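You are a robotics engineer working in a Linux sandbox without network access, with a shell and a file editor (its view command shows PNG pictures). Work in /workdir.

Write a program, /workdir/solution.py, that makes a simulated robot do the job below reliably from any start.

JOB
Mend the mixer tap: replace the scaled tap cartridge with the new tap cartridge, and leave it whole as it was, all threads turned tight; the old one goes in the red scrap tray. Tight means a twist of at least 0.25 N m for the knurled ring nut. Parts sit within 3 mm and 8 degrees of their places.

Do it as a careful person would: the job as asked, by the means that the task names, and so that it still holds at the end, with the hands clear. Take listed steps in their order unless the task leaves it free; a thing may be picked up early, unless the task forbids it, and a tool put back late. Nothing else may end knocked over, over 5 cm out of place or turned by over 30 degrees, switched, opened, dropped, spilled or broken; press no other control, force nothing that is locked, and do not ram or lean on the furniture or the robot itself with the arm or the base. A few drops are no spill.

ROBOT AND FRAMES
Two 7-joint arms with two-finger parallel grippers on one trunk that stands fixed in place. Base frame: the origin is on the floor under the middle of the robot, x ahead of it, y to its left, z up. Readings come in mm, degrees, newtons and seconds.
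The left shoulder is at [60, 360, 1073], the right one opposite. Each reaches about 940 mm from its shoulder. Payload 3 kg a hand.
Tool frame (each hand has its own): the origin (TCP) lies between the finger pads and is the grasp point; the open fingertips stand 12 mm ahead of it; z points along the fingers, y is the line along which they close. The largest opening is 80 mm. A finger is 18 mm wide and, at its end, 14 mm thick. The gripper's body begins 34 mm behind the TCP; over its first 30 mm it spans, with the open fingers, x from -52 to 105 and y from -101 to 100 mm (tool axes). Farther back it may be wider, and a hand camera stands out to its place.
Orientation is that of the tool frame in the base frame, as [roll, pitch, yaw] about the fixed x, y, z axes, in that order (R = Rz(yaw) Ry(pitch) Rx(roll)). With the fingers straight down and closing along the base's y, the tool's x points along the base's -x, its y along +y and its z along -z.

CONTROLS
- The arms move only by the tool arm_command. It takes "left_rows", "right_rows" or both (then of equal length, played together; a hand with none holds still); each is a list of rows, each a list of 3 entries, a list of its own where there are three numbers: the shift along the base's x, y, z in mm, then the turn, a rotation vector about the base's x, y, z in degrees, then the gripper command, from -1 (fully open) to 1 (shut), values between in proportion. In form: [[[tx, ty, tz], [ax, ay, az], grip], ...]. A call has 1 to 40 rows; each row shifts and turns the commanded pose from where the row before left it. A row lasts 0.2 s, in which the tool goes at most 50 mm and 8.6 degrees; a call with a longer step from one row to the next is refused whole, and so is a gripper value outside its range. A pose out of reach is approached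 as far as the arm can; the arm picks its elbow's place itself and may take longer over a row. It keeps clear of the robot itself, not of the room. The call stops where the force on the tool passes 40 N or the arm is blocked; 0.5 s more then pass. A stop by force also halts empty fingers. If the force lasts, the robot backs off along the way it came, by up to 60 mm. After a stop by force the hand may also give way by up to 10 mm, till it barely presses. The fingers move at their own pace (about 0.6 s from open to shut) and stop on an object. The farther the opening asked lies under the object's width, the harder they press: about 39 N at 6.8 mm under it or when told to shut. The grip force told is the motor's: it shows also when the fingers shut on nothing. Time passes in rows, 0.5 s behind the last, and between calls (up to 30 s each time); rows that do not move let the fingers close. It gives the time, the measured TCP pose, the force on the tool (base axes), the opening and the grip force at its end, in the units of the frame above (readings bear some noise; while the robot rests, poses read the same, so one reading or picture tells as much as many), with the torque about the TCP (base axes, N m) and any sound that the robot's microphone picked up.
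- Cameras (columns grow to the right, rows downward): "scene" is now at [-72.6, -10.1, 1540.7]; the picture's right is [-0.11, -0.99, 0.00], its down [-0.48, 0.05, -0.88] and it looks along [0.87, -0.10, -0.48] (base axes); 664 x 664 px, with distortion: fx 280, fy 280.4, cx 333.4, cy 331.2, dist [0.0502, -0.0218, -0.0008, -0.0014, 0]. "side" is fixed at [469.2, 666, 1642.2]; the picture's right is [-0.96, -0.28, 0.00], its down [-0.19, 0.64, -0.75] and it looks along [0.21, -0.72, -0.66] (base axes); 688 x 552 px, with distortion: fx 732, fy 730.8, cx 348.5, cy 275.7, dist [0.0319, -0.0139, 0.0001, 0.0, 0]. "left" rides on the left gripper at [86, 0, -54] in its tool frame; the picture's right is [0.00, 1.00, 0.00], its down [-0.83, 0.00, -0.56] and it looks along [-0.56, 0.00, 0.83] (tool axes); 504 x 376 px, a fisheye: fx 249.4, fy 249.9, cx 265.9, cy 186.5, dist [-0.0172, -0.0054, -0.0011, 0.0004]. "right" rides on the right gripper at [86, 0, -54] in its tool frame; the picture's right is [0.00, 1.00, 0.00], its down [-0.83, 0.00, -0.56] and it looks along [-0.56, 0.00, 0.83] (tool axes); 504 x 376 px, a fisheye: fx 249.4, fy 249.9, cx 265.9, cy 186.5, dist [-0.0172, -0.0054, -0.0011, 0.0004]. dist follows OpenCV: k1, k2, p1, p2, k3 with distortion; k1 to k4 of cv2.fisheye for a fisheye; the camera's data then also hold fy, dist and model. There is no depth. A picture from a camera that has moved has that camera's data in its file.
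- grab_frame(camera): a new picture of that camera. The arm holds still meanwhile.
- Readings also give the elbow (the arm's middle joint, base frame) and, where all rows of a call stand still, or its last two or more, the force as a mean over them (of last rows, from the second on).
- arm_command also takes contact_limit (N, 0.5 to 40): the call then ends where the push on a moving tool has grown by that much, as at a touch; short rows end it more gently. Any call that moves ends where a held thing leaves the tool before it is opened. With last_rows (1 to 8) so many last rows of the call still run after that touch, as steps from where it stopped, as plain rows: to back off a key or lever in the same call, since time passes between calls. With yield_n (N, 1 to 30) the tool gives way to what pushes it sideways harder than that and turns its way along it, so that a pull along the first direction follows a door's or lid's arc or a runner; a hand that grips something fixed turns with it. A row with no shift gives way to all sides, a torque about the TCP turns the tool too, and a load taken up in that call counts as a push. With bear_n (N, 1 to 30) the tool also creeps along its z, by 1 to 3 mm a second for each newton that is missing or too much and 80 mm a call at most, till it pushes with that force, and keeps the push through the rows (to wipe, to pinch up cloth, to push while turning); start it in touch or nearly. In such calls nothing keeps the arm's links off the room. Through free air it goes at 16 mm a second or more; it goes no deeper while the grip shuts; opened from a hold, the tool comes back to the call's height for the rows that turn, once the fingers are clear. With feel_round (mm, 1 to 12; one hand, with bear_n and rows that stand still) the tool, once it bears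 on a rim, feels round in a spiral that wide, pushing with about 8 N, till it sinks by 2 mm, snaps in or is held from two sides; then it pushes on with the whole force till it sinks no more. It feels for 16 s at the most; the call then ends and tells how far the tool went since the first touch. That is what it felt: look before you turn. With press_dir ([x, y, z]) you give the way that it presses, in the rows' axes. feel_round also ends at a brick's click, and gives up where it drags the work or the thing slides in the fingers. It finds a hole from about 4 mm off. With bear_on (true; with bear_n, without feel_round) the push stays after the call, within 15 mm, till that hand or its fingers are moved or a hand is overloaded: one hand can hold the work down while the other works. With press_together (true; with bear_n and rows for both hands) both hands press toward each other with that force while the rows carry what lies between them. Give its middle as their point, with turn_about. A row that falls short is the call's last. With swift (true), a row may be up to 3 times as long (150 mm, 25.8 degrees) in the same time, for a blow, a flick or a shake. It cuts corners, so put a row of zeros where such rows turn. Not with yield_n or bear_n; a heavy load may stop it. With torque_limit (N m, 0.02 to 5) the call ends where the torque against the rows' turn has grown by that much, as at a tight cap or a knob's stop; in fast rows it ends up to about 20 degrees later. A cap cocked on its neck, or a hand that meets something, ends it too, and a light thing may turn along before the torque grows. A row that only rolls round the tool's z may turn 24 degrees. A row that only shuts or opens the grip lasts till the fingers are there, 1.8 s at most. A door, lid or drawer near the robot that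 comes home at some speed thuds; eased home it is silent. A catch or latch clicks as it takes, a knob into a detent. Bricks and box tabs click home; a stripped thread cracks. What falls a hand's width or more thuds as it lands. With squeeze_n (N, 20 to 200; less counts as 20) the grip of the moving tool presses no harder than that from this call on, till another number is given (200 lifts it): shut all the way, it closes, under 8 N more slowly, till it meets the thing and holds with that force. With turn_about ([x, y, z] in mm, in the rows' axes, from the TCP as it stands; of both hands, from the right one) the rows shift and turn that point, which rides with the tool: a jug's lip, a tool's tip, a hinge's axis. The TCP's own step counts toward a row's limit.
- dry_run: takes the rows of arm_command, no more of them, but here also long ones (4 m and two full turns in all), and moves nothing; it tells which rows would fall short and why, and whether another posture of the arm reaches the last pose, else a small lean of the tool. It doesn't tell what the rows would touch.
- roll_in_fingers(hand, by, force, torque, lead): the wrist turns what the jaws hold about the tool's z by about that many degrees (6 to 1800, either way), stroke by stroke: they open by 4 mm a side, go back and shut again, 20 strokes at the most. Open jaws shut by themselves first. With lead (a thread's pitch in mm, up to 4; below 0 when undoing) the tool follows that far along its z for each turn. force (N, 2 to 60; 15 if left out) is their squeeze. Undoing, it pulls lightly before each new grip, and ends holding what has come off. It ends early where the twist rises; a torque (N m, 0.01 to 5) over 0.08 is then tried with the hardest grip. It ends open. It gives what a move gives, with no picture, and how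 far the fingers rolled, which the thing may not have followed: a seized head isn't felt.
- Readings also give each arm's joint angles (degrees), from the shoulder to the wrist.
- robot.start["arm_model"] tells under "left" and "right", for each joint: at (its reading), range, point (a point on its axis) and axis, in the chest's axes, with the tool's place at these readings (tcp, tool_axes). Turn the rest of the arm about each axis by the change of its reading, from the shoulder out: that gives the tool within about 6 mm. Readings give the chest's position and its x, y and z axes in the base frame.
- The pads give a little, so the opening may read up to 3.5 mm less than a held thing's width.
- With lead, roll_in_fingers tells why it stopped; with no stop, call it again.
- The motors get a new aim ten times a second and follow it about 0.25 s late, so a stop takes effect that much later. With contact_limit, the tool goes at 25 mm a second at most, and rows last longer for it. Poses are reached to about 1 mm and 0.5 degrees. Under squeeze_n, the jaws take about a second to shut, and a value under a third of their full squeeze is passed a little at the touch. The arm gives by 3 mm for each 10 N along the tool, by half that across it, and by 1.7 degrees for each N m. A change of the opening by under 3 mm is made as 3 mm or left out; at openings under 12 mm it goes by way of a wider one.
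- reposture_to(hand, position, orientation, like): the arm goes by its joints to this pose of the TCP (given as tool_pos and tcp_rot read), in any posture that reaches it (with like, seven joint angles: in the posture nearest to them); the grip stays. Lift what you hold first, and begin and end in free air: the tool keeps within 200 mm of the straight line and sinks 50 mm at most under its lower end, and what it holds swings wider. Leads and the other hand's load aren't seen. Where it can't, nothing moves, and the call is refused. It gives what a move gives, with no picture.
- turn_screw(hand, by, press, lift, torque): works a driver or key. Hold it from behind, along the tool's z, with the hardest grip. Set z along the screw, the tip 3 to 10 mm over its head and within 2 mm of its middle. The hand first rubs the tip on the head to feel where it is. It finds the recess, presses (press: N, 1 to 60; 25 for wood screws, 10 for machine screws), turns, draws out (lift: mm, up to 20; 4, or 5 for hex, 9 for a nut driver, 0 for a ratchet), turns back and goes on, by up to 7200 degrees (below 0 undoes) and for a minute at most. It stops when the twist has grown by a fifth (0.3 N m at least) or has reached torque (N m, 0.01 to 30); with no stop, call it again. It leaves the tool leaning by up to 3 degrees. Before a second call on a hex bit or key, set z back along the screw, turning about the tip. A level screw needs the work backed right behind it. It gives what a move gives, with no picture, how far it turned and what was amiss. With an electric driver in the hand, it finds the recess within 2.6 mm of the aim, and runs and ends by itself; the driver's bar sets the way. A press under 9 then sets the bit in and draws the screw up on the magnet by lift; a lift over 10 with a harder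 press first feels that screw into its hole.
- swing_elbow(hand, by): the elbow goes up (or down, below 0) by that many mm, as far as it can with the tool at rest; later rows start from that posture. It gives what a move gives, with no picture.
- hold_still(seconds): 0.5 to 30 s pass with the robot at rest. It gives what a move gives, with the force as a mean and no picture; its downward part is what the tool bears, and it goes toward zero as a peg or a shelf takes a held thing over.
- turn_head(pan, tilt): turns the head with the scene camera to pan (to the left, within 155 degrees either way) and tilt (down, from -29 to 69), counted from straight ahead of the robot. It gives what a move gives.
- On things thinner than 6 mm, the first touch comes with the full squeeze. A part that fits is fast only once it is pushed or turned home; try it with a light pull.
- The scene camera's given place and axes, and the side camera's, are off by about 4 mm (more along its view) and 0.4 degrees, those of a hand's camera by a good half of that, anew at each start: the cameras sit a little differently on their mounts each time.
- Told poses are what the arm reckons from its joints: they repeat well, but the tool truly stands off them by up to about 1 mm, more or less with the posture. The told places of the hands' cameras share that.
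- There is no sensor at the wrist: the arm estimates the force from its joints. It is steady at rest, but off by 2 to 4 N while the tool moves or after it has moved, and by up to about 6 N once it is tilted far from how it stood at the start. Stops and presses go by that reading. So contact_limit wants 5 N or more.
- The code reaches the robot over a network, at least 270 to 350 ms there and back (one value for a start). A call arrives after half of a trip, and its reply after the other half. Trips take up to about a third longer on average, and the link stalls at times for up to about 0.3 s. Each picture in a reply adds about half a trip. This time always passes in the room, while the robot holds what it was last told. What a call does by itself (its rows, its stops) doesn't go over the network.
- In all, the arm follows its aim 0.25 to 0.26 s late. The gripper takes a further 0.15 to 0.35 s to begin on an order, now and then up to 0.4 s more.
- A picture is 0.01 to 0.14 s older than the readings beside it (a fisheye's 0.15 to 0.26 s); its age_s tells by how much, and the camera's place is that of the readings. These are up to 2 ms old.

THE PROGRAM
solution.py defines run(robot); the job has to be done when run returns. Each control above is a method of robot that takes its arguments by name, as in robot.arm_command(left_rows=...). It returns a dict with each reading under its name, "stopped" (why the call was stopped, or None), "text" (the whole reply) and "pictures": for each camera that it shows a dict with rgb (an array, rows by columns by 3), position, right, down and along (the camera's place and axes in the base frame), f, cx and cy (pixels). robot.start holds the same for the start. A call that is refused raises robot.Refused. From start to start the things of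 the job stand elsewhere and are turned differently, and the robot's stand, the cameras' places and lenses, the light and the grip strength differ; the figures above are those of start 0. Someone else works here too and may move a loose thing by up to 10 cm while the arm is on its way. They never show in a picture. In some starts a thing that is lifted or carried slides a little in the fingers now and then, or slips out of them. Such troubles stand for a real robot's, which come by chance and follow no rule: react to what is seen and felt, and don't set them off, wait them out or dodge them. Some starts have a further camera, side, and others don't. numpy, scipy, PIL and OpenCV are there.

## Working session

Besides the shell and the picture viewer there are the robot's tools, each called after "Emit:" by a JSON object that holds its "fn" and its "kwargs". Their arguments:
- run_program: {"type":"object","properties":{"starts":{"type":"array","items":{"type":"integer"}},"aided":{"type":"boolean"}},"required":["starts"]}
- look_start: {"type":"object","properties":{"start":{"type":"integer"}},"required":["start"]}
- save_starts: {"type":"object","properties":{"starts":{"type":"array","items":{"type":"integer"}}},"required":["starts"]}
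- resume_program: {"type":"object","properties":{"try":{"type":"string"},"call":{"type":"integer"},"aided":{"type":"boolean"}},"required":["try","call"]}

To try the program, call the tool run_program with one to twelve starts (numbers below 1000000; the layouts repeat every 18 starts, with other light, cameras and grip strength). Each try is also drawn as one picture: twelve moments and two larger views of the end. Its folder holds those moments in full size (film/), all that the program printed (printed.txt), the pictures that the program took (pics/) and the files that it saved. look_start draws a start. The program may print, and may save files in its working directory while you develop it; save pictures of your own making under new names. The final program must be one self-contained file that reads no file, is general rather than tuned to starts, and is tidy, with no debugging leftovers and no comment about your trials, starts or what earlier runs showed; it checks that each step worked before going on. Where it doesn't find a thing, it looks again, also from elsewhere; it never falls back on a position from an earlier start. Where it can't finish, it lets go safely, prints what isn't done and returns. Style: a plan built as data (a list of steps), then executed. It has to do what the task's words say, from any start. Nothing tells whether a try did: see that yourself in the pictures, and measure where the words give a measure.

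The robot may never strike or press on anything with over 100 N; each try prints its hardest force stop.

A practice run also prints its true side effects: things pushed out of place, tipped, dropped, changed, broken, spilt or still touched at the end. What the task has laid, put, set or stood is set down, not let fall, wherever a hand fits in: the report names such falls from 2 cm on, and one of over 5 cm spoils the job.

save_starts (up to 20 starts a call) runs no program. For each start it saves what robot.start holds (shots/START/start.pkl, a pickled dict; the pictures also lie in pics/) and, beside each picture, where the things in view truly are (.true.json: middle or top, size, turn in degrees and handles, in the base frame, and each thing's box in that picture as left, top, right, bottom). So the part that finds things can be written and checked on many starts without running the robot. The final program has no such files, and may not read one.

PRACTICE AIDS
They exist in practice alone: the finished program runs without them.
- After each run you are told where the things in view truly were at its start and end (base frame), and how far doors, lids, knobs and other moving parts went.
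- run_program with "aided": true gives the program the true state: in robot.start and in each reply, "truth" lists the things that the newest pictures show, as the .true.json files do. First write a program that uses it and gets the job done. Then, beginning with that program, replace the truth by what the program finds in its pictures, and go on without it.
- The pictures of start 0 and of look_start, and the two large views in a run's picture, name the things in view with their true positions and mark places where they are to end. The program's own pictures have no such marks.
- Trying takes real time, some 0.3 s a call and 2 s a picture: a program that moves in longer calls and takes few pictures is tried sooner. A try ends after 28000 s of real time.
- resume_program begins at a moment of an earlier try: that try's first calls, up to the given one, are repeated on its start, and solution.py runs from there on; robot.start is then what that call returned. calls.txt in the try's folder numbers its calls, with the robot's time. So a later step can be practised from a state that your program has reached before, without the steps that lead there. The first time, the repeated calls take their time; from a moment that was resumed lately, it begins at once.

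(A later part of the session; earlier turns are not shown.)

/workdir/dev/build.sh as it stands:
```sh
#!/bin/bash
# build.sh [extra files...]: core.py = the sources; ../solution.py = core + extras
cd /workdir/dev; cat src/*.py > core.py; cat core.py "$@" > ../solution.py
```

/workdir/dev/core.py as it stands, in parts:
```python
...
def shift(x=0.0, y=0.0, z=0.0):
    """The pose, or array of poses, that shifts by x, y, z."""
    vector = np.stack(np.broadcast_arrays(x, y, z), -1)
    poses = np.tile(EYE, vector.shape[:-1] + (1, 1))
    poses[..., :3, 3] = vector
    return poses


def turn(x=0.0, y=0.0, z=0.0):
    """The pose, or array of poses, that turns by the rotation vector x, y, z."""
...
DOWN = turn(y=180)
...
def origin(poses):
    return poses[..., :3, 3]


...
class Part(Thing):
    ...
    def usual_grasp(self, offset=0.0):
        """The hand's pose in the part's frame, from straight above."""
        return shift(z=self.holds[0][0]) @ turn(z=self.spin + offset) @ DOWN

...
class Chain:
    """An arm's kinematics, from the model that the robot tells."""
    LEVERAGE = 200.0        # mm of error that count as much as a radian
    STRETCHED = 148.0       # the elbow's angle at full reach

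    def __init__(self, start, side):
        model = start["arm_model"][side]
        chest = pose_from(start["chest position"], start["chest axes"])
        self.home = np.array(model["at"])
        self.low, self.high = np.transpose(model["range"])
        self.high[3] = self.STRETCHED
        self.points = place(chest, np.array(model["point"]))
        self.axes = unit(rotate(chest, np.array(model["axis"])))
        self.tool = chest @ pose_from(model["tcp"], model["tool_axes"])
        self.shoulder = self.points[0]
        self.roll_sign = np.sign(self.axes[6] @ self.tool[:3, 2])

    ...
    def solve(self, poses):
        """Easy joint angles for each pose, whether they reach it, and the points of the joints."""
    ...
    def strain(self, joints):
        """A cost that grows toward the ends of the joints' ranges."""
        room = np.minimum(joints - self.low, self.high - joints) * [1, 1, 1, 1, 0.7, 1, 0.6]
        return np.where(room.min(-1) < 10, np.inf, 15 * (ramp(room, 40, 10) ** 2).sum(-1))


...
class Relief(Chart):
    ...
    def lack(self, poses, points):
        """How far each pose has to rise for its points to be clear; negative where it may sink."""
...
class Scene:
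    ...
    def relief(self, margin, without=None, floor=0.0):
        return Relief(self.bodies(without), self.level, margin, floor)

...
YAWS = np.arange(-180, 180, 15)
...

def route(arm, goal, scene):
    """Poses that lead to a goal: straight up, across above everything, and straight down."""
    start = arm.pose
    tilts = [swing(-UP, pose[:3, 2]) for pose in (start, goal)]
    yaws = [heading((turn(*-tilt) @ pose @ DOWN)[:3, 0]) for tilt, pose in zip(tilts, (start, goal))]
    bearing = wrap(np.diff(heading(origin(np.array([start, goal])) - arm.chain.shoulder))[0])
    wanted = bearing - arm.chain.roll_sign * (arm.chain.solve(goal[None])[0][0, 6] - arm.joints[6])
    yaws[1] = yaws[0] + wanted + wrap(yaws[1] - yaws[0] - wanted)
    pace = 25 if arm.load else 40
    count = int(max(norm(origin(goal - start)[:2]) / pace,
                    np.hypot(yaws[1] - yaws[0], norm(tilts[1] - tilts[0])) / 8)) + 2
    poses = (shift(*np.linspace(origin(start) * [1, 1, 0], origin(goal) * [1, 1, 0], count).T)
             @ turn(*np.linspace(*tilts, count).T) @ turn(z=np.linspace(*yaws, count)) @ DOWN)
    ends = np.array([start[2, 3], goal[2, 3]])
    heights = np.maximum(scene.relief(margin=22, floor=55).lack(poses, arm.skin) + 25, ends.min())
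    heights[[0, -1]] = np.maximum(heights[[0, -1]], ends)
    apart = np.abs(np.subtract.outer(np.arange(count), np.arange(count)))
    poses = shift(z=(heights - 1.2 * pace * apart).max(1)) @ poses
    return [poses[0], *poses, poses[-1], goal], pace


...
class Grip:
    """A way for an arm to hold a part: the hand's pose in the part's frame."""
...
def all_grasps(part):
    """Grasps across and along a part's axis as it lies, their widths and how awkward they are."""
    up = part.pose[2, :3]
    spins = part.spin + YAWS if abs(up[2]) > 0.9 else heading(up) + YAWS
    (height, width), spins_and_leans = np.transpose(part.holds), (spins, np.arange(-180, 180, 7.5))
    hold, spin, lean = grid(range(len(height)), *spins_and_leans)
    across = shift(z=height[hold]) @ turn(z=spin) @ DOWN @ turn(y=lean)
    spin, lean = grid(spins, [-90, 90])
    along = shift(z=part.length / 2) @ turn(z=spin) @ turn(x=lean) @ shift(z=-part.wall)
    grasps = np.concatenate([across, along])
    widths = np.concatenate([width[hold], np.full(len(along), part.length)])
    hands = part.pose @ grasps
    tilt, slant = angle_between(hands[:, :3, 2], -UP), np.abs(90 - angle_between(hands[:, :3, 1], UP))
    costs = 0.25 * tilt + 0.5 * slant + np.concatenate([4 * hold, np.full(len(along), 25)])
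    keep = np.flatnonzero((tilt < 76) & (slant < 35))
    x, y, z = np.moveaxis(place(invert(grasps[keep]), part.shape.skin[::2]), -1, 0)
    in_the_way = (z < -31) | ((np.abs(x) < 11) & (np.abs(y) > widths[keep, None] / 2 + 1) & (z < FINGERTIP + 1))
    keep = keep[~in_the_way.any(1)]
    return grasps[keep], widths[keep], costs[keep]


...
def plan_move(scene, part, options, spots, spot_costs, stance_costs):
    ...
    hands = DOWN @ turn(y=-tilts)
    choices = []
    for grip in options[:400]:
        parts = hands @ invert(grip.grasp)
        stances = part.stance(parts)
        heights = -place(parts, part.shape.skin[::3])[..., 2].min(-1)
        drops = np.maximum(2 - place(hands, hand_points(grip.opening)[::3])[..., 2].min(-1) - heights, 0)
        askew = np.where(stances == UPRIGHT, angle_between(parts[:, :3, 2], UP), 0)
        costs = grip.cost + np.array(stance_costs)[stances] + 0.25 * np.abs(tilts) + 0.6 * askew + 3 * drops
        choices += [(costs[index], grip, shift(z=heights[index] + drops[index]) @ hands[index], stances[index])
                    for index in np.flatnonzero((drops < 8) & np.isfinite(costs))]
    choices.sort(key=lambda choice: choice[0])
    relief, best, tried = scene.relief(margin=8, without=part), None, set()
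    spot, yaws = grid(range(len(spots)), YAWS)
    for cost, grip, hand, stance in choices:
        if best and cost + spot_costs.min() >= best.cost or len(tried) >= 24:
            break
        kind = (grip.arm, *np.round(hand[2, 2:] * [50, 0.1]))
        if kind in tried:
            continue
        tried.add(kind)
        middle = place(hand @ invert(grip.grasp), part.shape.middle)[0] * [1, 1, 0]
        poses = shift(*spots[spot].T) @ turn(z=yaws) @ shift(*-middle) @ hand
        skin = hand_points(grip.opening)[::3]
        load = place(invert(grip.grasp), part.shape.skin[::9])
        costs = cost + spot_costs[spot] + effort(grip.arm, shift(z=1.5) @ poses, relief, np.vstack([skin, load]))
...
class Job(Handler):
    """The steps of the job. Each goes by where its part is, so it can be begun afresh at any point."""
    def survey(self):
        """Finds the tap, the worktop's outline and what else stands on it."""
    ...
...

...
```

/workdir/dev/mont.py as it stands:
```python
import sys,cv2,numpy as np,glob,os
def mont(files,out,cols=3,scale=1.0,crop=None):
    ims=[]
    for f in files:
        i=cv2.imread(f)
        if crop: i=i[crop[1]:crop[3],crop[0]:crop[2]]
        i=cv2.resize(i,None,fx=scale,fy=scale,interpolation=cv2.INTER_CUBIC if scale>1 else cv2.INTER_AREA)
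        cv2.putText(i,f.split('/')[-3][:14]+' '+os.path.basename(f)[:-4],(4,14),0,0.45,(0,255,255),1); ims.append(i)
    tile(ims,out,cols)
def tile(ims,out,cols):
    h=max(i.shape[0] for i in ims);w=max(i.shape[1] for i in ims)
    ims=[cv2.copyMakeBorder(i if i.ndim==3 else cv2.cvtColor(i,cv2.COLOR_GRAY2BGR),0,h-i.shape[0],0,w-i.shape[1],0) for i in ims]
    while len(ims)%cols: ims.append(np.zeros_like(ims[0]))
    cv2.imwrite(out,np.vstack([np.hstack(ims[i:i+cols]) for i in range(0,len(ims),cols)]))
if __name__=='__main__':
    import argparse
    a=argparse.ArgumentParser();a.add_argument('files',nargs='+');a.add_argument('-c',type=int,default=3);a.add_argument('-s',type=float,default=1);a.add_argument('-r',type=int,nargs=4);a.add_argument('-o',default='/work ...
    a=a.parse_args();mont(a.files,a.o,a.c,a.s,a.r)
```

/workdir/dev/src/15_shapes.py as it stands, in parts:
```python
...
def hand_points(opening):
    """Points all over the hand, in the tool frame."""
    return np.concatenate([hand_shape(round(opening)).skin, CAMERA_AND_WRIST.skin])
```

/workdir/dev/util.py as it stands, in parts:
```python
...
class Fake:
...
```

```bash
        scene.move_tap(shift(z=self.gauge(lever, force=6, doubt=15)) @ scene.tap)
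        views = [self.look_from(arm, self.over_tap(lever, 215, offset)) for offset in (0, 90, 150)]
        bodies = [Body(SLAB, scene.tap), Body(TAP, scene.tap), scene.things["dome"], lever]
        arm.correction, tap = calibrate([Evidence(view) for view in views], bodies)
        if rate(Body(WHOLE_TAP, tap), [Evidence(view, beyond=0.3) for view in views], 1.5).quality < SEEN:
            raise Setback("the tap does not look as it should")
        scene.move_tap(tap)
        scene.learn_speckle(views)
        self.glimpse(views)

    def over_tap(self, part, height, offset=0.0):
        """The main hand's easiest pose on the tap's axis, near a yaw counted from a part's usual one."""
        poses = self.scene.tap @ shift(z=height) @ turn(z=part.spin + offset + YAWS) @ DOWN
        costs = effort(self.main, poses, self.scene.relief(margin=2), hand_points(0) - 60 * UP) + np.abs(YAWS) / 3
        if not np.isfinite(costs.min()):
            raise GiveUp("the tap is out of reach")
        return poses[costs.argmin()]

    def gauge(self, part, force, doubt=4.0):
        """Presses the fingertips on top of a part on the tap; returns how far it stands above its seat."""
        arm, (height, opening) = self.main, part.crown
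        touch = self.over_tap(part, part.seat + height + FINGERTIP)
        above = shift(z=doubt + 14) @ touch
        self.travel(arm, above)
        arm.jaws(opening)
        arm.follow([shift(z=-doubt) @ touch], 3, contact_limit=6)
        arm.bear(force)
        excess = arm.pose[2, 3] - touch[2, 3]
        arm.follow([shift(z=APPROACH) @ touch], 20)
        return excess

    def usual_grip(self, part):
        """The main arm's best grip for taking a part to or from the tap; None if it has none."""
        return next(iter(grips(self.main, self.scene, part, *usual_grasps(part))), None)

    def grip_on_tap(self, part):
        grip = self.usual_grip(part)
        if not grip:
            raise GiveUp(f"the {part.name} cannot be reached")
        return grip

    def take_off(self, part):
        """Takes a part off the tap and leaves it standing on the worktop, ready to go back."""
        for _ in range(8):
            self.locate(part)
            if part.state == ON_TAP and part.name == "ring nut":
                self.unscrew(part)
            elif part.state == ON_TAP:
                self.pick(part, self.grip_on_tap(part))
            elif part.state == LOOSE and not self.scene.on_axis(part, 40) and self.usual_grip(part):
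                return
            self.rearrange(part, self.main)
        raise Setback(f"the {part.name} would not stand")

    def regrip(self, nut, way):
        """Takes a grip on the nut from which the wrist can roll far: clockwise for way 1."""
        arm = self.main
        height, width = nut.holds[0]
        middle = origin(self.scene.tap) + (nut.seat + NUT_TRAVEL + height) * UP
        if norm(origin(arm.pose) - middle) > 8:
            arm.jaws(width + 14, now=False)
            self.travel(arm, self.over_tap(nut, nut.seat + NUT_TRAVEL + height + APPROACH))
            if arm.creep(moved_to(arm.pose, middle), limit=8):
                raise Setback("the jaws do not get round the ring nut")
        else:
            arm.jaws(width + 14)
        arm.roll(arm.room_to_roll(-way))
        arm.settle(moved_to(turn(*swing(arm.pose[:3, 2], -UP)) @ arm.pose, middle), tolerance=0.8)
        arm.jaws(0)
        if abs(arm.opening - width) > 3:
            nut.state = GLIMPSED
            raise Setback("the jaws did not get hold of the ring nut")

    def unscrew(self, nut):
        """Turns the nut under a light pull until it rises freely."""
        arm = self.main
        for _ in range(14):
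            self.regrip(nut, -1)
            height = arm.pose[2, 3]
            arm.roll(arm.room_to_roll(-1), rise=4)
            if arm.pose[2, 3] > height + 2.7:
                nut.pose = arm.pose @ invert(nut.usual_grasp())
                arm.hold(nut, nut.usual_grasp())
                if self.lift(arm, limit=12):
                    return
                nut.pose, nut.state = self.scene.seat(nut), ON_TAP
        raise Setback("the ring nut does not come off")

    def scrap(self, part):
        """Puts a part into the tray, by way of the other arm if that is too far."""
        scene, tray = self.scene, self.scene.things["tray"]
        for _ in range(6):
            self.locate(part)
            if part.state == LOOSE and tray.state == LOOSE and self.lies_in(part, tray):
                return
            if part.state == HELD and tray.state != LOOSE:
                self.rearrange(part, self.main)
            self.locate(tray)
            x, y = grid([-15, 0, 15], [-25, 0, 25])
            move = plan_move(scene, part, self.options(part), place(tray.pose, np.stack([x, y, 0 * x + 4], -1)),
                             np.hypot(x, y) / 4, stance_costs=(0, 0, 0, 60))
            if move:
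                self.carry(part, move, into=tray)
            else:
                self.rearrange(part, min(self.arms, key=lambda arm: norm(arm.chain.shoulder - tray.middle)))
        raise Setback(f"the {part.name} would not go into the tray")

    @staticmethod
    def lies_in(part, tray):
        return (np.abs(place(invert(tray.pose), part.middle)[0]) < [42, 57, 44]).all()

    def fetch(self, part):
        """Gets a part into the main hand, in the grip with which it goes onto the tap."""
        for _ in range(8):
            self.locate(part)
            grip = self.usual_grip(part) if part.state == LOOSE else None
            if grip:
                self.pick(part, grip)
            if part.state == ON_TAP or self.main.load is part and self.well_held(part):
                return
            self.rearrange(part, self.main)
        raise Setback(f"the {part.name} would not stand")

    def well_held(self, part):
        grasp = self.main.grasp
        return angle_between(grasp[:3, 2], -UP) < 10 and norm(origin(grasp - part.usual_grasp())[:2]) < 7

    def offer(self, part):
        """Lowers the held part onto the tap, feels it into its guide and lets go of it there."""
        arm, seat = self.main, self.scene.seat(part)
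        spins = turn(z=[0] if part.keyed else YAWS)
        hands = seat @ spins @ arm.grasp
        costs = effort(arm, shift(z=60) @ hands, self.scene.relief(2), hand_points(arm.opening))
        seat = seat @ spins[np.argmin(costs + norm(turn_between(arm.pose, hands)) / 30)]
        self.travel(arm, shift(z=max(part.mouth + 18, TAP_TOP - part.seat + 10)) @ seat @ arm.grasp)
        self.check_hold(arm)
        if not self.well_held(part):
            raise Setback(f"the {part.name} has turned in the jaws")
        arm.settle(shift(z=part.mouth + 8) @ seat @ arm.grasp)
        arm.follow([seat @ arm.grasp], 3, contact_limit=7)
        feel, turns = dict(feel_round=3), [dict(yaws=[yaw / 4] * 4 + [0] * 3) for yaw in (5, -10, 14, -18)]
        for search in [{}, feel, *(turns + [feel] if part.keyed else [])]:
            arm.bear(10, **search)
            if part.pose[2, 3] - seat[2, 3] < part.mouth / 2:
                arm.release(ON_TAP)
                part.pose = seat
                return
        if self.lift(arm):
            self.rearrange(part, arm)
        raise Setback(f"the {part.name} does not go on")

    def screw_down(self, nut):
        """Turns the nut under a light push until it is tight."""
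        arm, slack = self.main, []
        for _ in range(12):
            self.regrip(nut, 1)
            slack.append(arm.twist)
            while arm.room_to_roll(1) > 25 and arm.roll(arm.room_to_roll(1), 12, -2, torque_limit=TIGHT):
                twists = []
                while len(twists) < 8 and max(twists, default=0) < TIGHT:
                    arm.roll(3)
                    twists.append(arm.twist - np.mean(slack))
                if max(twists) >= TIGHT:
                    arm.jaws(arm.opening + 14)
                    return
        raise Setback("the ring nut does not get tight")

    def fit(self, part):
        """Puts a part onto the tap and makes it fast; takes it off again if it does not sit right."""
        self.fetch(part)
        if part.state == HELD:
            self.offer(part)
        if part.name == "ring nut":
            self.screw_down(part)
        self.back_off(self.main)
        for force in (6,) if part.name == "ring nut" else (25, 30):
            if abs(self.gauge(part, force)) < SEATED:
                return
        self.take_off(part)
        raise Setback(f"the {part.name} did not sit right")

    def withdraw(self):
        for arm in self.arms:
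            self.retire(arm)

    def let_go(self):
        """Sets down whatever is held and clears the hands."""
        self.recover()
        for arm in self.arms:
            if arm.load:
                self.rearrange(arm.load, arm)
        self.withdraw()

    def insist(self, action, *things):
        """Carries out an action, beginning it afresh after each setback."""
        for self.scene.setbacks in range(12):
            try:
                if self.scene.setbacks:
                    self.recover()
                return action(self, *things)
            except (Setback, self.main.robot.Refused) as setback:
                print(f"  setback: {setback}")
        raise GiveUp("there were too many setbacks")


PLAN = [
    ("find the tap and the things around it", Job.survey),
    ("measure where the tap stands", Job.measure, "lever"),
    ("pull off the lever", Job.take_off, "lever"),
    ("pull off the dome", Job.take_off, "dome"),
    ("unscrew the ring nut", Job.take_off, "ring nut"),
    ("put the scaled cartridge into the tray", Job.scrap, "scaled cartridge"),
    ("seat the new cartridge", Job.fit, "new cartridge"),
    ("screw the ring nut tight", Job.fit, "ring nut"),
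    ("push the dome on", Job.fit, "dome"),
    ("push the lever on", Job.fit, "lever"),
    ("clear the hands", Job.withdraw),
]


def run(robot):
    job = Job(robot)
    for index, (what, action, *names) in enumerate(PLAN):
        print(what)
        try:
            job.insist(action, *(job.scene.things[name] for name in names))
        except GiveUp as reason:
            print(f"Stopping, as {reason}. Not done: " + "; ".join(step[0] for step in PLAN[index:]) + ".")
            with contextlib.suppress(GiveUp):
                job.insist(Job.let_go)
            return
    print("The tap is mended.")
E
python - <<'E'
def sub(p,*pairs):
    s=open(p).read()
    for a,b in pairs:
        assert a in s,(p,a)
        s=s.replace(a,b)
    open(p,'w').write(s)
sub('src/00_head.py',('import functools','import contextlib\nimport functools'))
sub('src/15_shapes.py',('SLAB_TOP = 34.0\n','SLAB_TOP = 34.0\nTAP_TOP = 166.0         # the top of a seated cartridge\'s stem\nNUT_TRAVEL = 4.5        # how far the nut goes along its thread\n'))
sub('src/60_handling.py',(' @ arm.grasp) - 0',' @ arm.grasp)'))
sub('src/50_planning.py',('def free_spots(scene, part, arms):\n    """Places on bare wood where the arms can easily','def free_spots(scene, part, arm):\n    """Places on bare wood where an arm can easily'),
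('''    for arm in arms:
        joints, reached, _ = arm.chain.solve(shift(*places.T) @ shift(z=100) @ DOWN)
        joints[:, 6] = 0
        costs += np.where(reached, arm.chain.strain(joints), np.inf)
    best = np.argsort(costs)[:240:4]
    return places[best], costs[best]''','''    joints, reached, _ = arm.chain.solve(shift(*places.T) @ shift(z=100) @ DOWN)
    joints[:, 6] = 0
    costs += np.where(reached, arm.chain.strain(joints), np.inf)
    best = np.argsort(costs)[:np.isfinite(costs).sum()]
    best = best[np.unique(np.round(places[best] / 54), axis=0, return_index=True)[1]]
    return places[best], costs[best]'''))
sub('src/30_arm.py',('''    @property
    def opening(self):''','''    @property
    def retired(self):
        return bool(norm(origin(self.pose - self.rest)) < 10)

    @property
    def opening(self):'''),
('''            if norm(origin(goal - self.pose)) < tolerance and norm(turn_between(self.pose, goal)) < 0.6:
                return
            self.follow([goal, goal], pace=8)
        if norm(origin(goal - self.pose)) > 3 or norm(turn_between(self.pose, goal)) > 3:
            raise''','''            if self.misses(goal) < tolerance:
                return
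            self.follow([goal, goal], pace=8)
        if self.misses(goal) > tolerance + 2:
            raise'''),
('''    def settle(self, goal, tolerance=0.5):''','''    def misses(self, goal):
        """By how many mm or degrees the tool is off a pose."""
        return max(norm(origin(goal - self.pose)), norm(turn_between(self.pose, goal)))

    def settle(self, goal, tolerance=0.7):'''))
sub('src/40_scene.py',('''    def hot_spots(self''','''    def lookouts(self, near):
        """Points to look at in a search: twice the likeliest, then all of the worktop, the nearest first."""
        places = Chart.places(self.level, every=90).reshape(-1, 3)
        places = places[self.inland.at(places) > 10]
        first = np.array([near[0], near[1], self.level])
        return [first, first, *places[np.argsort(norm(places - first))]]

    def hot_spots(self'''))
E
cat > debug.py <<'E'


# ======================= DEV ONLY =======================
import time, pickle, traceback
np.set_printoptions(precision=1, suppress=True, linewidth=200)
NM = {'lever': 'tap lever', 'dome': 'tap dome', 'ring nut': 'knurled ring nut', 'scaled cartridge': 'scaled tap cartridge', 'new cartridge': 'new tap cartridge', 'tray': 'tray', 'leaflet': 'tap leaflet'}
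TRUTH = {}; VIEWS = []; DEPTH = [0]; LOG = []
class Spy:
    def __init__(s, robot): s.r = robot; s.start = robot.start; s.Refused = robot.Refused; s.n = 0; s.t = 0; s.hook = None
    def __getattr__(s, name):
        def call(**k):
            if s.hook: k = s.hook(name, k) or k
            o = getattr(s.r, name)(**k); s.n += 1; s.t = o.get('t', s.t)
            LOG.append((name, k, o))
            if name == 'grab_frame':
                for t in o.get('truth', []): TRUTH[t['name']] = (s.n, t)
            if name == 'arm_command':
                h = 'left' if 'left_rows' in k else 'right'; rows = k[h + '_rows']
                ex = [l[:150] for l in o['text'].split('\n') if l and not l.startswith(('left_', 'right_', 't:', 'chest', 'head', 'left joints', 'right joints', 'stops so far', 'stopped in'))]
                r = Rotation.from_euler('xyz', o[h + '_tcp_rot'], True).as_matrix() @ DOWN[:3, :3]
                print('  ' * DEPTH[0] + f"#{s.n} t{s.t:.0f} {h[0]} n{len(rows)}", {a: b for a, b in k.items() if 'rows' not in a} or '', o[h + '_tool_pos'], 'yaw %.1f tilt %.1f' % (heading(r[:, 0]), angle_between(r[:, 2], UP)), 'F', o[h + '_force'], 'Tz', o[h + '_ft_torque'][2], 'w', o[h + '_opening'], ('STOP ' + o['stopped'].split(': ', 1)[-1][:40]) if o['stopped'] else '', ex or '')
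            return o
        return call
def say(*a): print('  ' * DEPTH[0] + ' '.join(str(x) for x in a))
def versus(thing, pose=None):
    b = Body(thing.shape, thing.pose if pose is None else pose)
    s = f"{thing.name} {b.middle} tilt {angle_between(b.pose[:3, 2], UP):.0f} yaw {wrap(heading(b.pose[:3, 0]) - 180):.1f}"
    if NM[thing.name] in TRUTH:
        n, t = TRUTH[NM[thing.name]]; s += f" | TRUE#{n} {t.get('centre')} tilt {t.get('tilt')} yaw {t.get('yaw')}"
    return s
def traced(cls, name):
    f = getattr(cls, name)
    def g(self, *a, **k):
        th = [x for x in a if isinstance(x, Thing)] or [x.load for x in a if isinstance(x, Arm) and x.load]
        say('>', name, *[t.name + ':' + t.state for t in th]); DEPTH[0] += 1
        try: r = f(self, *a, **k)
        finally: DEPTH[0] -= 1
        if name in ('inspect', 'confirm', 'check_hold', 'gauge'): say('<', name, r, *[versus(t) for t in th], *[t.state for t in th])
        return r
    setattr(cls, name, g)
for _n in 'inspect locate confirm check_hold pick carry rearrange recover gauge unscrew offer screw_down fetch take_off'.split(): traced(Job, _n)
_best_fit = best_fit
def best_fit(thing, batches, evidences, step, leaning):
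    f = _best_fit(thing, batches, evidences, step, leaning); say('  fit', 'lean' if leaning else 'flat', 'q %.2f s %.0f' % (f.quality, f.score), versus(thing, f.body.pose)); return f
_refine = refine
def refine(body, evidences, spread, *a, **k):
    f = _refine(body, evidences, spread, *a, **k)
    if k.get('stiffness'): say('  refine q %.2f s %.0f' % (f.quality, f.score), f.body.middle - body.middle, turn_between(body.pose, f.body.pose))
    return f
_plan_move = plan_move
def plan_move(scene, part, options, spots, *a, **k):
    t = time.time(); m = _plan_move(scene, part, options, spots, *a, **k)
    say('  plan_move', len(options), 'grips', len(spots), 'spots %.1fs' % (time.time() - t), m and (m.grip.arm.side, 'w', float(m.grip.width), 'grasp', origin(m.grip.grasp), 'picktilt %.0f' % angle_between((part.pose @ m.grip.grasp)[:3, 2], -UP), origin(m.pose), 'tilt %.0f' % angle_between(m.pose[:3, 2], -UP), 'stance', int(m.stance), 'cost %.0f' % m.cost)); return m
_calibrate = calibrate
def calibrate(ev, bodies):
    c, T = _calibrate(ev, bodies); say('calib', origin(c), turn_between(EYE, c), 'tap', origin(T), '%.2f' % heading(T[:3, 0]), TRUTH.get('tap dome', (0, {}))[1].get('centre')); return c, T
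_run = run
def run(robot):
    spy = Spy(robot)
    try: _run(spy)
    except Exception: traceback.print_exc(); print(traceback.format_exc())
    finally: pickle.dump(dict(start=robot.start, log=LOG), open('log.pkl', 'wb'))
E
./build.sh debug.py; python -c "import core"; cat > t13.py <<'E'
from util import *
import core
for n in SHOTS[:18]:
    r=Fake(n); r.Refused=KeyError; j=Job(r); t=time.time(); j.survey(); s=j.scene
    msg=[f"{k[:4]}:{t.state[:2]}" for k,t in list(s.things.items())[:3]]
    f=find_tap([a.first_view for a in j.arms]); msg.append('q %.2f'%f.quality)
    for name in('lever','dome','ring nut'):
        p=s.things[name]; g=j.usual_grip(p)
        if not g: msg.append('NO GRIP '+name); continue
        m=plan_move(s,p,[g],*free_spots(s,p,j.main),(0,100,200,300))
        p.pose=m.pose@invert(g.grasp); p.state=LOOSE; msg.append(f"{(origin(p.pose)-origin(s.tap))[:2].round()} y{heading((m.pose@DOWN)[:3,0]):.0f} c{m.cost:.0f}")
    p=s.things['scaled cartridge']; tray=s.things['tray']; x,y=grid([-15,0,15],[-25,0,25]); t=time.time(); O=j.options(p)
    m=plan_move(s,p,O,place(tray.pose,np.stack([x,y,0*x+4],-1)),np.hypot(x,y)/4,(0,0,0,60))
    msg.append(m and f"tray {m.grip.arm.side} pick {angle_between((p.pose@m.grip.grasp)[:3,2],-UP):.0f} tilt {angle_between(m.pose[:3,2],-UP):.0f} st{m.stance} c{m.cost:.0f} {time.time()-t:.1f}s")
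    p.state=LOST; g=j.usual_grip(s.things['new cartridge']); msg.append(g and f"new c{g.cost:.0f} o{g.opening}")
    print(n,*msg,flush=True)
E
timeout 550 python t13.py
```

```text
0 leaf:gl tray:gl new :gl q 0.49 [  9. 274.] y-90 c19 [135. 295.] y0 c19 NO GRIP ring nut tray left pick 75 tilt 8 st1 c23 0.3s new c7 o49.8
1 leaf:gl tray:gl new :gl q 0.41 [ 10. 281.] y-90 c19 [ 46. 483.] y0 c29 NO GRIP ring nut tray right pick 75 tilt 8 st1 c34 0.3s new c0 o49.8
2 leaf:gl tray:gl new :gl q 0.35 NO GRIP lever NO GRIP dome NO GRIP ring nut tray left pick 75 tilt 8 st1 c31 0.2s None
3 leaf:gl tray:gl new :gl q 0.47 [ 27. 363.] y-90 c24 [135. 402.] y0 c33 NO GRIP ring nut tray right pick 8 tilt 8 st0 c14 0.3s new c2 o49.8
4 leaf:gl tray:gl new :gl q 0.47 [  6. 396.] y-90 c27 [132. 453.] y0 c28 NO GRIP ring nut tray left pick 68 tilt 15 st1 c24 0.3s new c4 o49.8
5 leaf:gl tray:gl new :gl q 0.37 [ 98. 266.] y-90 c19 [ 26. 450.] y0 c27 NO GRIP ring nut tray right pick 23 tilt 23 st0 c21 0.3s None
6 leaf:gl tray:gl new :gl q 0.45 [ 14. 272.] y-90 c19 [ 86. 455.] y0 c28 NO GRIP ring nut tray right pick 75 tilt 8 st1 c33 0.4s new c10 o49.8
7 leaf:gl tray:gl new :gl q 0.45 [ 13. 274.] y-90 c19 [121. 403.] y0 c26 NO GRIP ring nut tray left pick 68 tilt 23 st1 c28 0.3s new c0 o49.8
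8 leaf:gl tray:gl new :gl q 0.49 [ 10. 275.] y-90 c19 [100. 440.] y0 c27 NO GRIP ring nut tray right pick 75 tilt 8 st1 c33 0.3s None
9 leaf:gl tray:gl new :gl q 0.51 [ 42. 278.] y-90 c19 [168. 353.] y0 c23 NO GRIP ring nut tray left pick 75 tilt 8 st1 c23 0.2s new c0 o49.8
10 leaf:gl tray:gl new :gl q 0.46 [ 44. 277.] y-90 c19 [170. 316.] y0 c22 NO GRIP ring nut tray left pick 8 tilt 8 st0 c4 0.3s new c36 o49.8
11 leaf:gl tray:gl new :gl q 0.48 [ 43. 276.] y-90 c19 [169. 315.] y0 c22 NO GRIP ring nut tray left pick 15 tilt 15 st0 c9 0.2s new c16 o49.8
12 leaf:gl tray:gl new :gl q 0.49 [ 40. 277.] y-90 c19 [166. 298.] y0 c20 NO GRIP ring nut tray left pick 8 tilt 8 st0 c4 0.3s new c0 o49.8
13 leaf:gl tray:gl new :gl q 0.50 [ 12. 280.] y-90 c19 [ 12. 500.] y0 c30 NO GRIP ring nut tray left pick 38 tilt 38 st0 c24 0.4s new c6 o49.8
14 leaf:gl tray:gl new :gl q 0.44 [ 44. 274.] y-90 c19 [170. 223.] y0 c17 NO GRIP ring nut tray right pick 8 tilt 8 st0 c14 0.3s new c9 o49.8
15 leaf:gl tray:gl new :gl q 0.48 [ 14. 281.] y-90 c19 [140. 266.] y0 c19 NO GRIP ring nut tray left pick 8 tilt 8 st0 c4 0.2s new c0 o49.8
16 leaf:gl tray:gl new :gl q 0.50 [ 12. 282.] y-90 c19 [ 12. 501.] y0 c30 NO GRIP ring nut tray left pick 68 tilt 23 st1 c33 0.3s new c3 o49.8
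17 leaf:gl tray:gl new :gl q 0.50 [ 12. 278.] y-90 c19 [120. 407.] y0 c25 NO GRIP ring nut tray left pick 75 tilt 8 st1 c23 0.2s new c3 o49.8
```

```bash
cd /workdir/dev; cat > t14.py <<'E'
from util import *
r=Fake(2); r.Refused=KeyError; j=Job(r); j.survey(); s=j.scene; a=j.main
print(a.side,origin(s.tap),a.joints,origin(a.pose))
for z in(910+30,910+166,910+215,910+300):
  P=s.tap@shift(z=z-910)@turn(z=YAWS[::4])@DOWN
  q,ok,k=a.chain.solve(P); print(np.c_[YAWS[::4],q,ok,a.chain.strain(q),k[:,5,2],k[:,3,2],s.relief(2).lack(P,hand_points(70))])
E
python t14.py
```

```text
left [387.6  529.99 901.9 ] [  4.2 -43.8  -8.5 122.7  -6.  100.7  -3.1] [ 350.5  416.6 1302.4]
[[-180.    -14.54  -22.08  -14.49  148.     -8.51   39.45  -67.71    0.       inf 1234.14 1395.91  110.8 ]
 [-120.    -16.44  -21.93  -12.35  148.     -7.24   39.36   -8.61    0.       inf 1234.51 1396.28  154.11]
 [ -60.    -18.05  -21.83  -10.54  148.     -6.17   39.3    50.63    0.       inf 1234.8  1396.54  158.04]
 [   0.    -21.35  -21.7    -6.84  148.     -3.99   39.21  109.09    0.       inf 1235.35 1396.93  110.8 ]
 [  60.    -34.61  -21.74    8.08  148.      4.72   39.24 -197.05    0.       inf 1235.14 1396.83  154.11]
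 [ 120.     -4.9   -23.1   -25.31  148.    -15.1    40.11 -123.06    0.       inf 1230.63 1393.03  158.04]]
[[-180.    -14.12  -32.5   -12.39  148.     -7.5    62.07  -67.38    0.       inf 1288.55 1382.84  -25.2 ]
 [-120.    -15.67  -32.33  -10.95  148.     -6.61   61.97   -8.14    0.       inf 1288.69 1383.37   18.11]
 [ -60.    -16.94  -32.2    -9.78  148.     -5.89   61.9    51.25    0.       inf 1288.8  1383.75   22.04]
 [   0.    -19.45  -32.02   -7.44  148.     -4.47   61.78  110.05    0.       inf 1289.04 1384.33  -25.2 ]
 [  60.    -25.51  -31.78   -1.79  148.     -1.07   61.64 -192.82    0.       inf 1289.36 1385.08   18.11]
 [ 120.     -8.78  -33.24  -17.33  148.    -10.61   62.52 -124.76    0.       inf 1287.76 1380.51   22.04]]
[[-180.    -13.32  -34.64  -12.11  144.27   -7.3    69.94  -67.11    1.       inf 1323.93 1378.85  -74.2 ]
 [-120.    -14.89  -34.46  -10.77  144.28   -6.47   69.83   -7.86    1.       inf 1323.93 1379.43  -30.89]
 [ -60.    -16.15  -34.33   -9.7   144.3    -5.82   69.76   51.54    1.       inf 1323.93 1379.83  -26.96]
 [   0.    -18.66  -34.13   -7.55  144.33   -4.51   69.64  110.36    1.       inf 1323.93 1380.48  -74.2 ]
 [  60.    -24.65  -33.86   -2.39  144.37   -1.43   69.48 -192.43    1.       inf 1323.93 1381.36  -30.89]
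 [ 120.     -7.9   -35.42  -16.71  144.17  -10.19   70.4  -124.49    1.       inf 1323.93 1376.33  -26.96]]
[[-180.    -11.41  -35.37  -12.04  132.26   -7.     82.57  -66.66    1.      9.81 1408.93 1377.41 -159.2 ]
 [-120.    -13.1   -35.17  -10.78  132.28   -6.24   82.47   -7.42    1.      9.82 1408.93 1378.02 -115.89]
 [ -60.    -14.42  -35.03   -9.8   132.29   -5.66   82.39   51.98    1.      9.83 1408.93 1378.45 -111.96]
 [   0.    -17.09  -34.81   -7.81  132.32   -4.49   82.27  110.8     1.       inf 1408.93 1379.15 -159.2 ]
 [  60.    -23.47  -34.48   -2.99  132.37   -1.71   82.09 -192.      1.     24.7  1408.93 1380.16 -115.89]
 [ 120.     -5.49  -36.23  -16.4   132.16   -9.68   83.05 -123.96    1.      9.73 1408.93 1374.71 -111.96]]
```

View /workdir/shots/2/pics/000_scene.png

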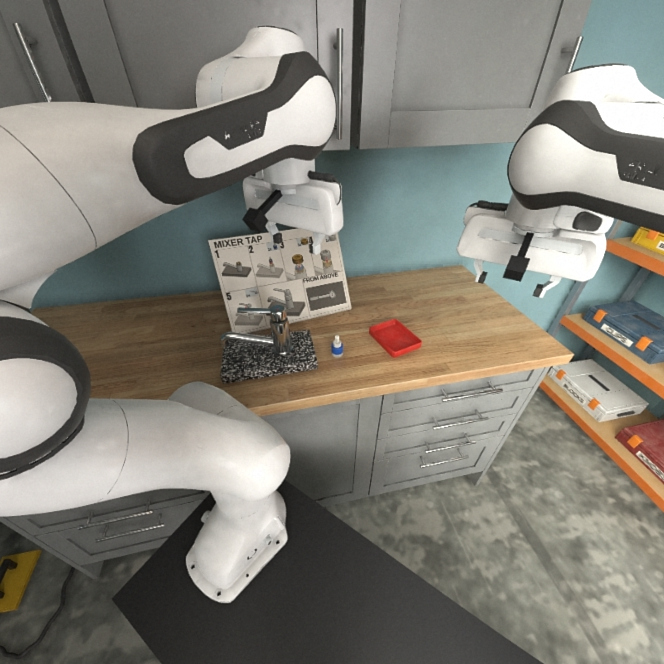

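```bash
cd /workdir/dev; cat > sub.py <<'E'
def sub(p,*pairs):
    p=p if p.endswith('.py') else __import__('glob').glob(f'src/{p}*.py')[0]
    s=open(p).read()
    for a,b in pairs:
        assert a in s,(p,a)
        s=s.replace(a,b)
    open(p,'w').write(s)
E
python - <<'E'
from sub import sub
sub('30',("STRETCHED = 148.0 ","STRETCHED = 27.0  "),("self.high[3] = self.STRETCHED","self.low[3] = self.STRETCHED"))
sub('50',("costs = 0.25 * tilt + 0.5 * slant","costs = tilt_cost(tilt) + 0.5 * slant"),("+ 0.25 * np.abs(tilts) + 0.6 * askew","+ tilt_cost(tilts) + 0.6 * askew"),
("kind = (grip.arm, *np.round(hand[2, 2:] * [50, 0.1]))","kind = (grip.arm, *np.round(hand[2, [0, 3]] * [50, 0.1]))"),
('''def route(''','''def tilt_cost(tilts):
    return np.abs(tilts) / 10 + (tilts / 13) ** 2


def route('''))
sub('70',("stance_costs=(0, 0, 0, 60)","stance_costs=(0, 20, 20, 60)"))
sub('t13.py',("(0,0,0,60)","(0,20,20,60)"),("g=j.usual_grip(p)\n","g=j.usual_grip(p) if name!='ring nut' else Grip(j.main,p.usual_grasp(),47,65,0)\n"))
E
./build.sh debug.py; timeout 550 python t13.py
```

```text
0 leaf:gl tray:gl new :gl q 0.49 [  9. 274.] y-90 c19 [117. 331.] y0 c26 [  9. 475.] y0 c28 tray left pick 0 tilt 0 st0 c0 0.5s new c7 o49.8
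1 leaf:gl tray:gl new :gl q 0.41 [ 10. 281.] y-90 c20 [ 10. 501.] y0 c30 [ 64. 231.] y15 c43 tray right pick 30 tilt 30 st0 c29 0.7s new c1 o49.8
2 leaf:gl tray:gl new :gl q 0.35 [-64. 304.] y-45 c30 [ 430. -100.] y45 c42 [ 16. 404.] y75 c35 tray left pick 8 tilt 8 st0 c6 0.4s new c7 o49.8
3 leaf:gl tray:gl new :gl q 0.47 [ 27. 363.] y-90 c24 [ 45. 564.] y0 c35 [-63. 276.] y0 c34 tray right pick 15 tilt 15 st0 c16 0.6s new c2 o49.8
4 leaf:gl tray:gl new :gl q 0.47 [  6. 396.] y-90 c26 [132. 453.] y0 c28 [-12. 273.] y-30 c26 tray left pick 15 tilt 15 st0 c8 0.6s new c4 o49.8
5 leaf:gl tray:gl new :gl q 0.37 [ 98. 266.] y-90 c19 [-28. 288.] y0 c25 [ 26. 450.] y0 c27 tray right pick 0 tilt 0 st0 c11 0.7s None
6 leaf:gl tray:gl new :gl q 0.45 [ 14. 272.] y-90 c19 [ 86. 455.] y0 c28 [ 14. 563.] y0 c34 tray right pick 15 tilt 15 st0 c16 0.7s new c10 o49.8
7 leaf:gl tray:gl new :gl q 0.45 [ 13. 274.] y-90 c19 [103. 439.] y0 c28 [121. 259.] y0 c32 tray right pick 15 tilt 15 st0 c16 0.7s new c0 o49.8
8 leaf:gl tray:gl new :gl q 0.49 [ 10. 275.] y-90 c19 [ 82. 458.] y0 c28 [ -98. -190.] y0 c32 tray right pick 15 tilt 15 st0 c16 0.7s None
9 leaf:gl tray:gl new :gl q 0.51 [  6. 278.] y-90 c19 [132. 335.] y0 c23 [ 78. 461.] y0 c28 tray left pick 8 tilt 8 st0 c6 0.6s new c0 o49.8
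10 leaf:gl tray:gl new :gl q 0.46 [  8. 277.] y-90 c19 [134. 298.] y0 c20 [116. 424.] y0 c26 tray left pick 0 tilt 0 st0 c0 0.5s new c16 o49.8
11 leaf:gl tray:gl new :gl q 0.48 [ 25. 276.] y-90 c19 [151. 333.] y0 c22 [ 97. 459.] y0 c28 tray left pick 0 tilt 0 st0 c0 0.5s new c8 o49.8
12 leaf:gl tray:gl new :gl q 0.49 [ 22. 277.] y-90 c19 [148. 298.] y0 c20 [130. 424.] y0 c27 tray left pick 8 tilt 8 st0 c3 0.5s new c0 o49.8
13 leaf:gl tray:gl new :gl q 0.50 [ 12. 280.] y-90 c19 [ -6. 482.] y0 c32 [-114.  266.] y0 c42 tray left pick 38 tilt 38 st0 c35 0.8s new c6 o49.8
14 leaf:gl tray:gl new :gl q 0.44 [ 26. 274.] y-90 c19 [170. 223.] y0 c17 [134. 349.] y0 c23 tray right pick 8 tilt 8 st0 c12 0.7s new c9 o49.8
15 leaf:gl tray:gl new :gl q 0.48 [ 14. 281.] y-90 c19 [122. 248.] y0 c28 [ 32. 482.] y0 c29 tray left pick 0 tilt 0 st0 c0 0.5s new c0 o49.8
16 leaf:gl tray:gl new :gl q 0.50 [ 12. 282.] y-90 c19 [ -6. 483.] y0 c33 [ 66. 231.] y15 c39 tray left pick 23 tilt 23 st0 c23 0.7s None
17 leaf:gl tray:gl new :gl q 0.50 [ 12. 278.] y-90 c19 [ 48. 479.] y0 c29 [120. 353.] y0 c29 tray left pick 8 tilt 8 st0 c4 0.6s new c3 o49.8
```

Emit:
{"fn": "run_program", "kwargs": {"starts": [3], "aided": true}}

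```text
start 3: the program ran to its end; ended at 492 s after 196 calls; force stops 0; side effects: none; picture: runs/017_start3/film.png
truly, at the start (base frame, mm): new tap cartridge middle [580.0, -25.0, 945.0], turned -76.0 degrees; tap dome middle [698.0, 100.0, 1036.0], turned -90.0 degrees; tap lever middle [698.0, 139.0, 1077.0], turned -90.0 degrees; tray top [762.0, -166.0, 914.0], turned -87.0 degrees; red scrap tray middle [762.0, -166.0, 922.0], turned -87.0 degrees
truly, at the end (base frame, mm): new tap cartridge middle [697.0, 100.0, 1041.0], turned -89.0 degrees; tap dome middle [698.0, 100.0, 1036.0], turned -90.0 degrees; tap lever middle [698.0, 139.0, 1077.0], turned -91.0 degrees; scaled tap cartridge middle [763.0, -166.0, 949.0], turned -90.0 degrees; tray top [762.0, -166.0, 914.0], turned -87.0 degrees
truly, parts that move: top left new kitchen units drawer slides from 0 (shut) to 475 (open) mm: 0 at the start, 0 to 0 on the way, 0 at the end; second left new kitchen units drawer slides from 0 (shut) to 475 (open) mm: 0 at the start, 0 to 0 on the way, 0 at the end; third left new kitchen units drawer slides from 0 (shut) to 475 (open) mm: 0 at the start, 0 to 0 on the way, 0 at the end; top right new kitchen units drawer slides from 0 (shut) to 475 (open) mm: 0 at the start, 0 to 0 on the way, 0 at the end; second right new kitchen units drawer slides from 0 (shut) to 475 (open) mm: 0 at the start, 0 to 0 on the way, 0 at the end
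 yaw -90.8 tilt 0.2 F [0.1, -1.0, 0.0] Tz -0.04 w 69.2  
    > confirm lever:loose
        refine q 1.04 s 92 [-0.1 -0.3  0. ] [-0.  -0.  -0.1]
    < confirm None lever [728.4 501.3 930.1] tilt 0 yaw -90.4 | TRUE#179 [728.0, 501.0, 930.0] tilt 0 yaw -91.0 loose
    #180 t455 l n12 {'contact_limit': 8} [727.5, 461.9, 928.7] yaw -90.3 tilt 0.1 F [-0.2, -0.1, 0.5] Tz -0.08 w 69.2  
    #181 t457 l n2  [728.4, 462.3, 929.8] yaw -90.3 tilt 0.1 F [-0.5, 0.6, 0.4] Tz -0.16 w 69.2  
    #182 t459 l n1  [728.3, 462.4, 929.9] yaw -90.3 tilt 0.1 F [-0.4, 0.5, 0.2] Tz -0.15 w 42.4  
> offer lever:held
  #183 t465 l n27  [698.6, 100.3, 1113.7] yaw -90.3 tilt 0.1 F [1.0, 0.3, -1.5] Tz -0.06 w 42.4  
  > check_hold lever:held
      refine q 0.63 s 42 [ 0.2 -0.4  0.9] [ 1.2 -0.  -0.2]
      refine q 0.63 s 45 [-0.4 -2.3  3.7] [-1.7  0.   0.7]
      refine q 0.63 s 45 [-0.4 -2.7  9.2] [-2.   0.   0.7]
  < check_hold None lever [ 698.3  139.2 1114. ] tilt 0 yaw -89.6 | TRUE#184 [699.0, 139.0, 1115.0] tilt 0 yaw -90.0 held
  #185 t467 l n3  [698.2, 101.1, 1104.0] yaw -90.3 tilt 0.1 F [0.7, 1.0, -0.9] Tz -0.07 w 42.4  
  #186 t469 l n2  [698.3, 99.8, 1104.2] yaw -90.6 tilt 0.2 F [-0.2, 0.7, -0.9] Tz -0.09 w 42.4  
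  #187 t472 l n10 {'contact_limit': 7} [698.2, 100.2, 1078.1] yaw -90.6 tilt 0.3 F [0.7, -2.0, 1.3] Tz -0.07 w 42.4  
  #188 t474 l n6 {'bear_n': 10} [698.2, 100.2, 1077.9] yaw -90.7 tilt 0.3 F [-0.5, -1.3, 8.7] Tz -0.09 w 42.4  
  #189 t476 l n1  [698.2, 100.2, 1077.9] yaw -90.6 tilt 0.2 F [0.0, 0.9, 0.3] Tz -0.11 w 56.4  
#190 t478 l n3  [698.4, 100.9, 1117.2] yaw -90.6 tilt 0.2 F [0.2, 1.0, 0.2] Tz -0.12 w 56.4  
> gauge lever:on the tap
  #191 t480 l n5  [698.2, 100.7, 1115.2] yaw -90.1 tilt 0.3 F [0.2, 0.3, 0.6] Tz -0.16 w 56.4  
  #192 t481 l n1  [698.3, 100.5, 1115.5] yaw -90.1 tilt 0.3 F [0.3, 0.3, 0.6] Tz -0.16 w 0.0  
  #193 t484 l n8 {'contact_limit': 6} [698.3, 100.0, 1097.7] yaw -89.8 tilt 0.1 F [0.6, 0.0, 0.9] Tz -0.13 w 0.0 STOP the force on the tool changed by as much 
  #194 t486 l n6 {'bear_n': 25} [698.5, 100.0, 1096.2] yaw -89.8 tilt 0.5 F [-0.1, 0.6, 24.7] Tz -0.1 w 0.0  ['heard: snap']
  #195 t487 l n3  [697.6, 101.2, 1126.2] yaw -89.8 tilt 0.4 F [-0.7, -0.3, -0.4] Tz -0.09 w 0.0  
< gauge -0.20000000000004547 lever [ 698.3  139.3 1077.1] tilt 0 yaw -89.9 | TRUE#184 [699.0, 139.0, 1115.0] tilt 0 yaw -90.0 on the tap
clear the hands
#196 t492 l n20  [390.6, 360.3, 1318.6] yaw -0.4 tilt 0.1 F [-0.1, -0.1, 1.2] Tz -0.06 w 0.0  
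The tap is mended.
```

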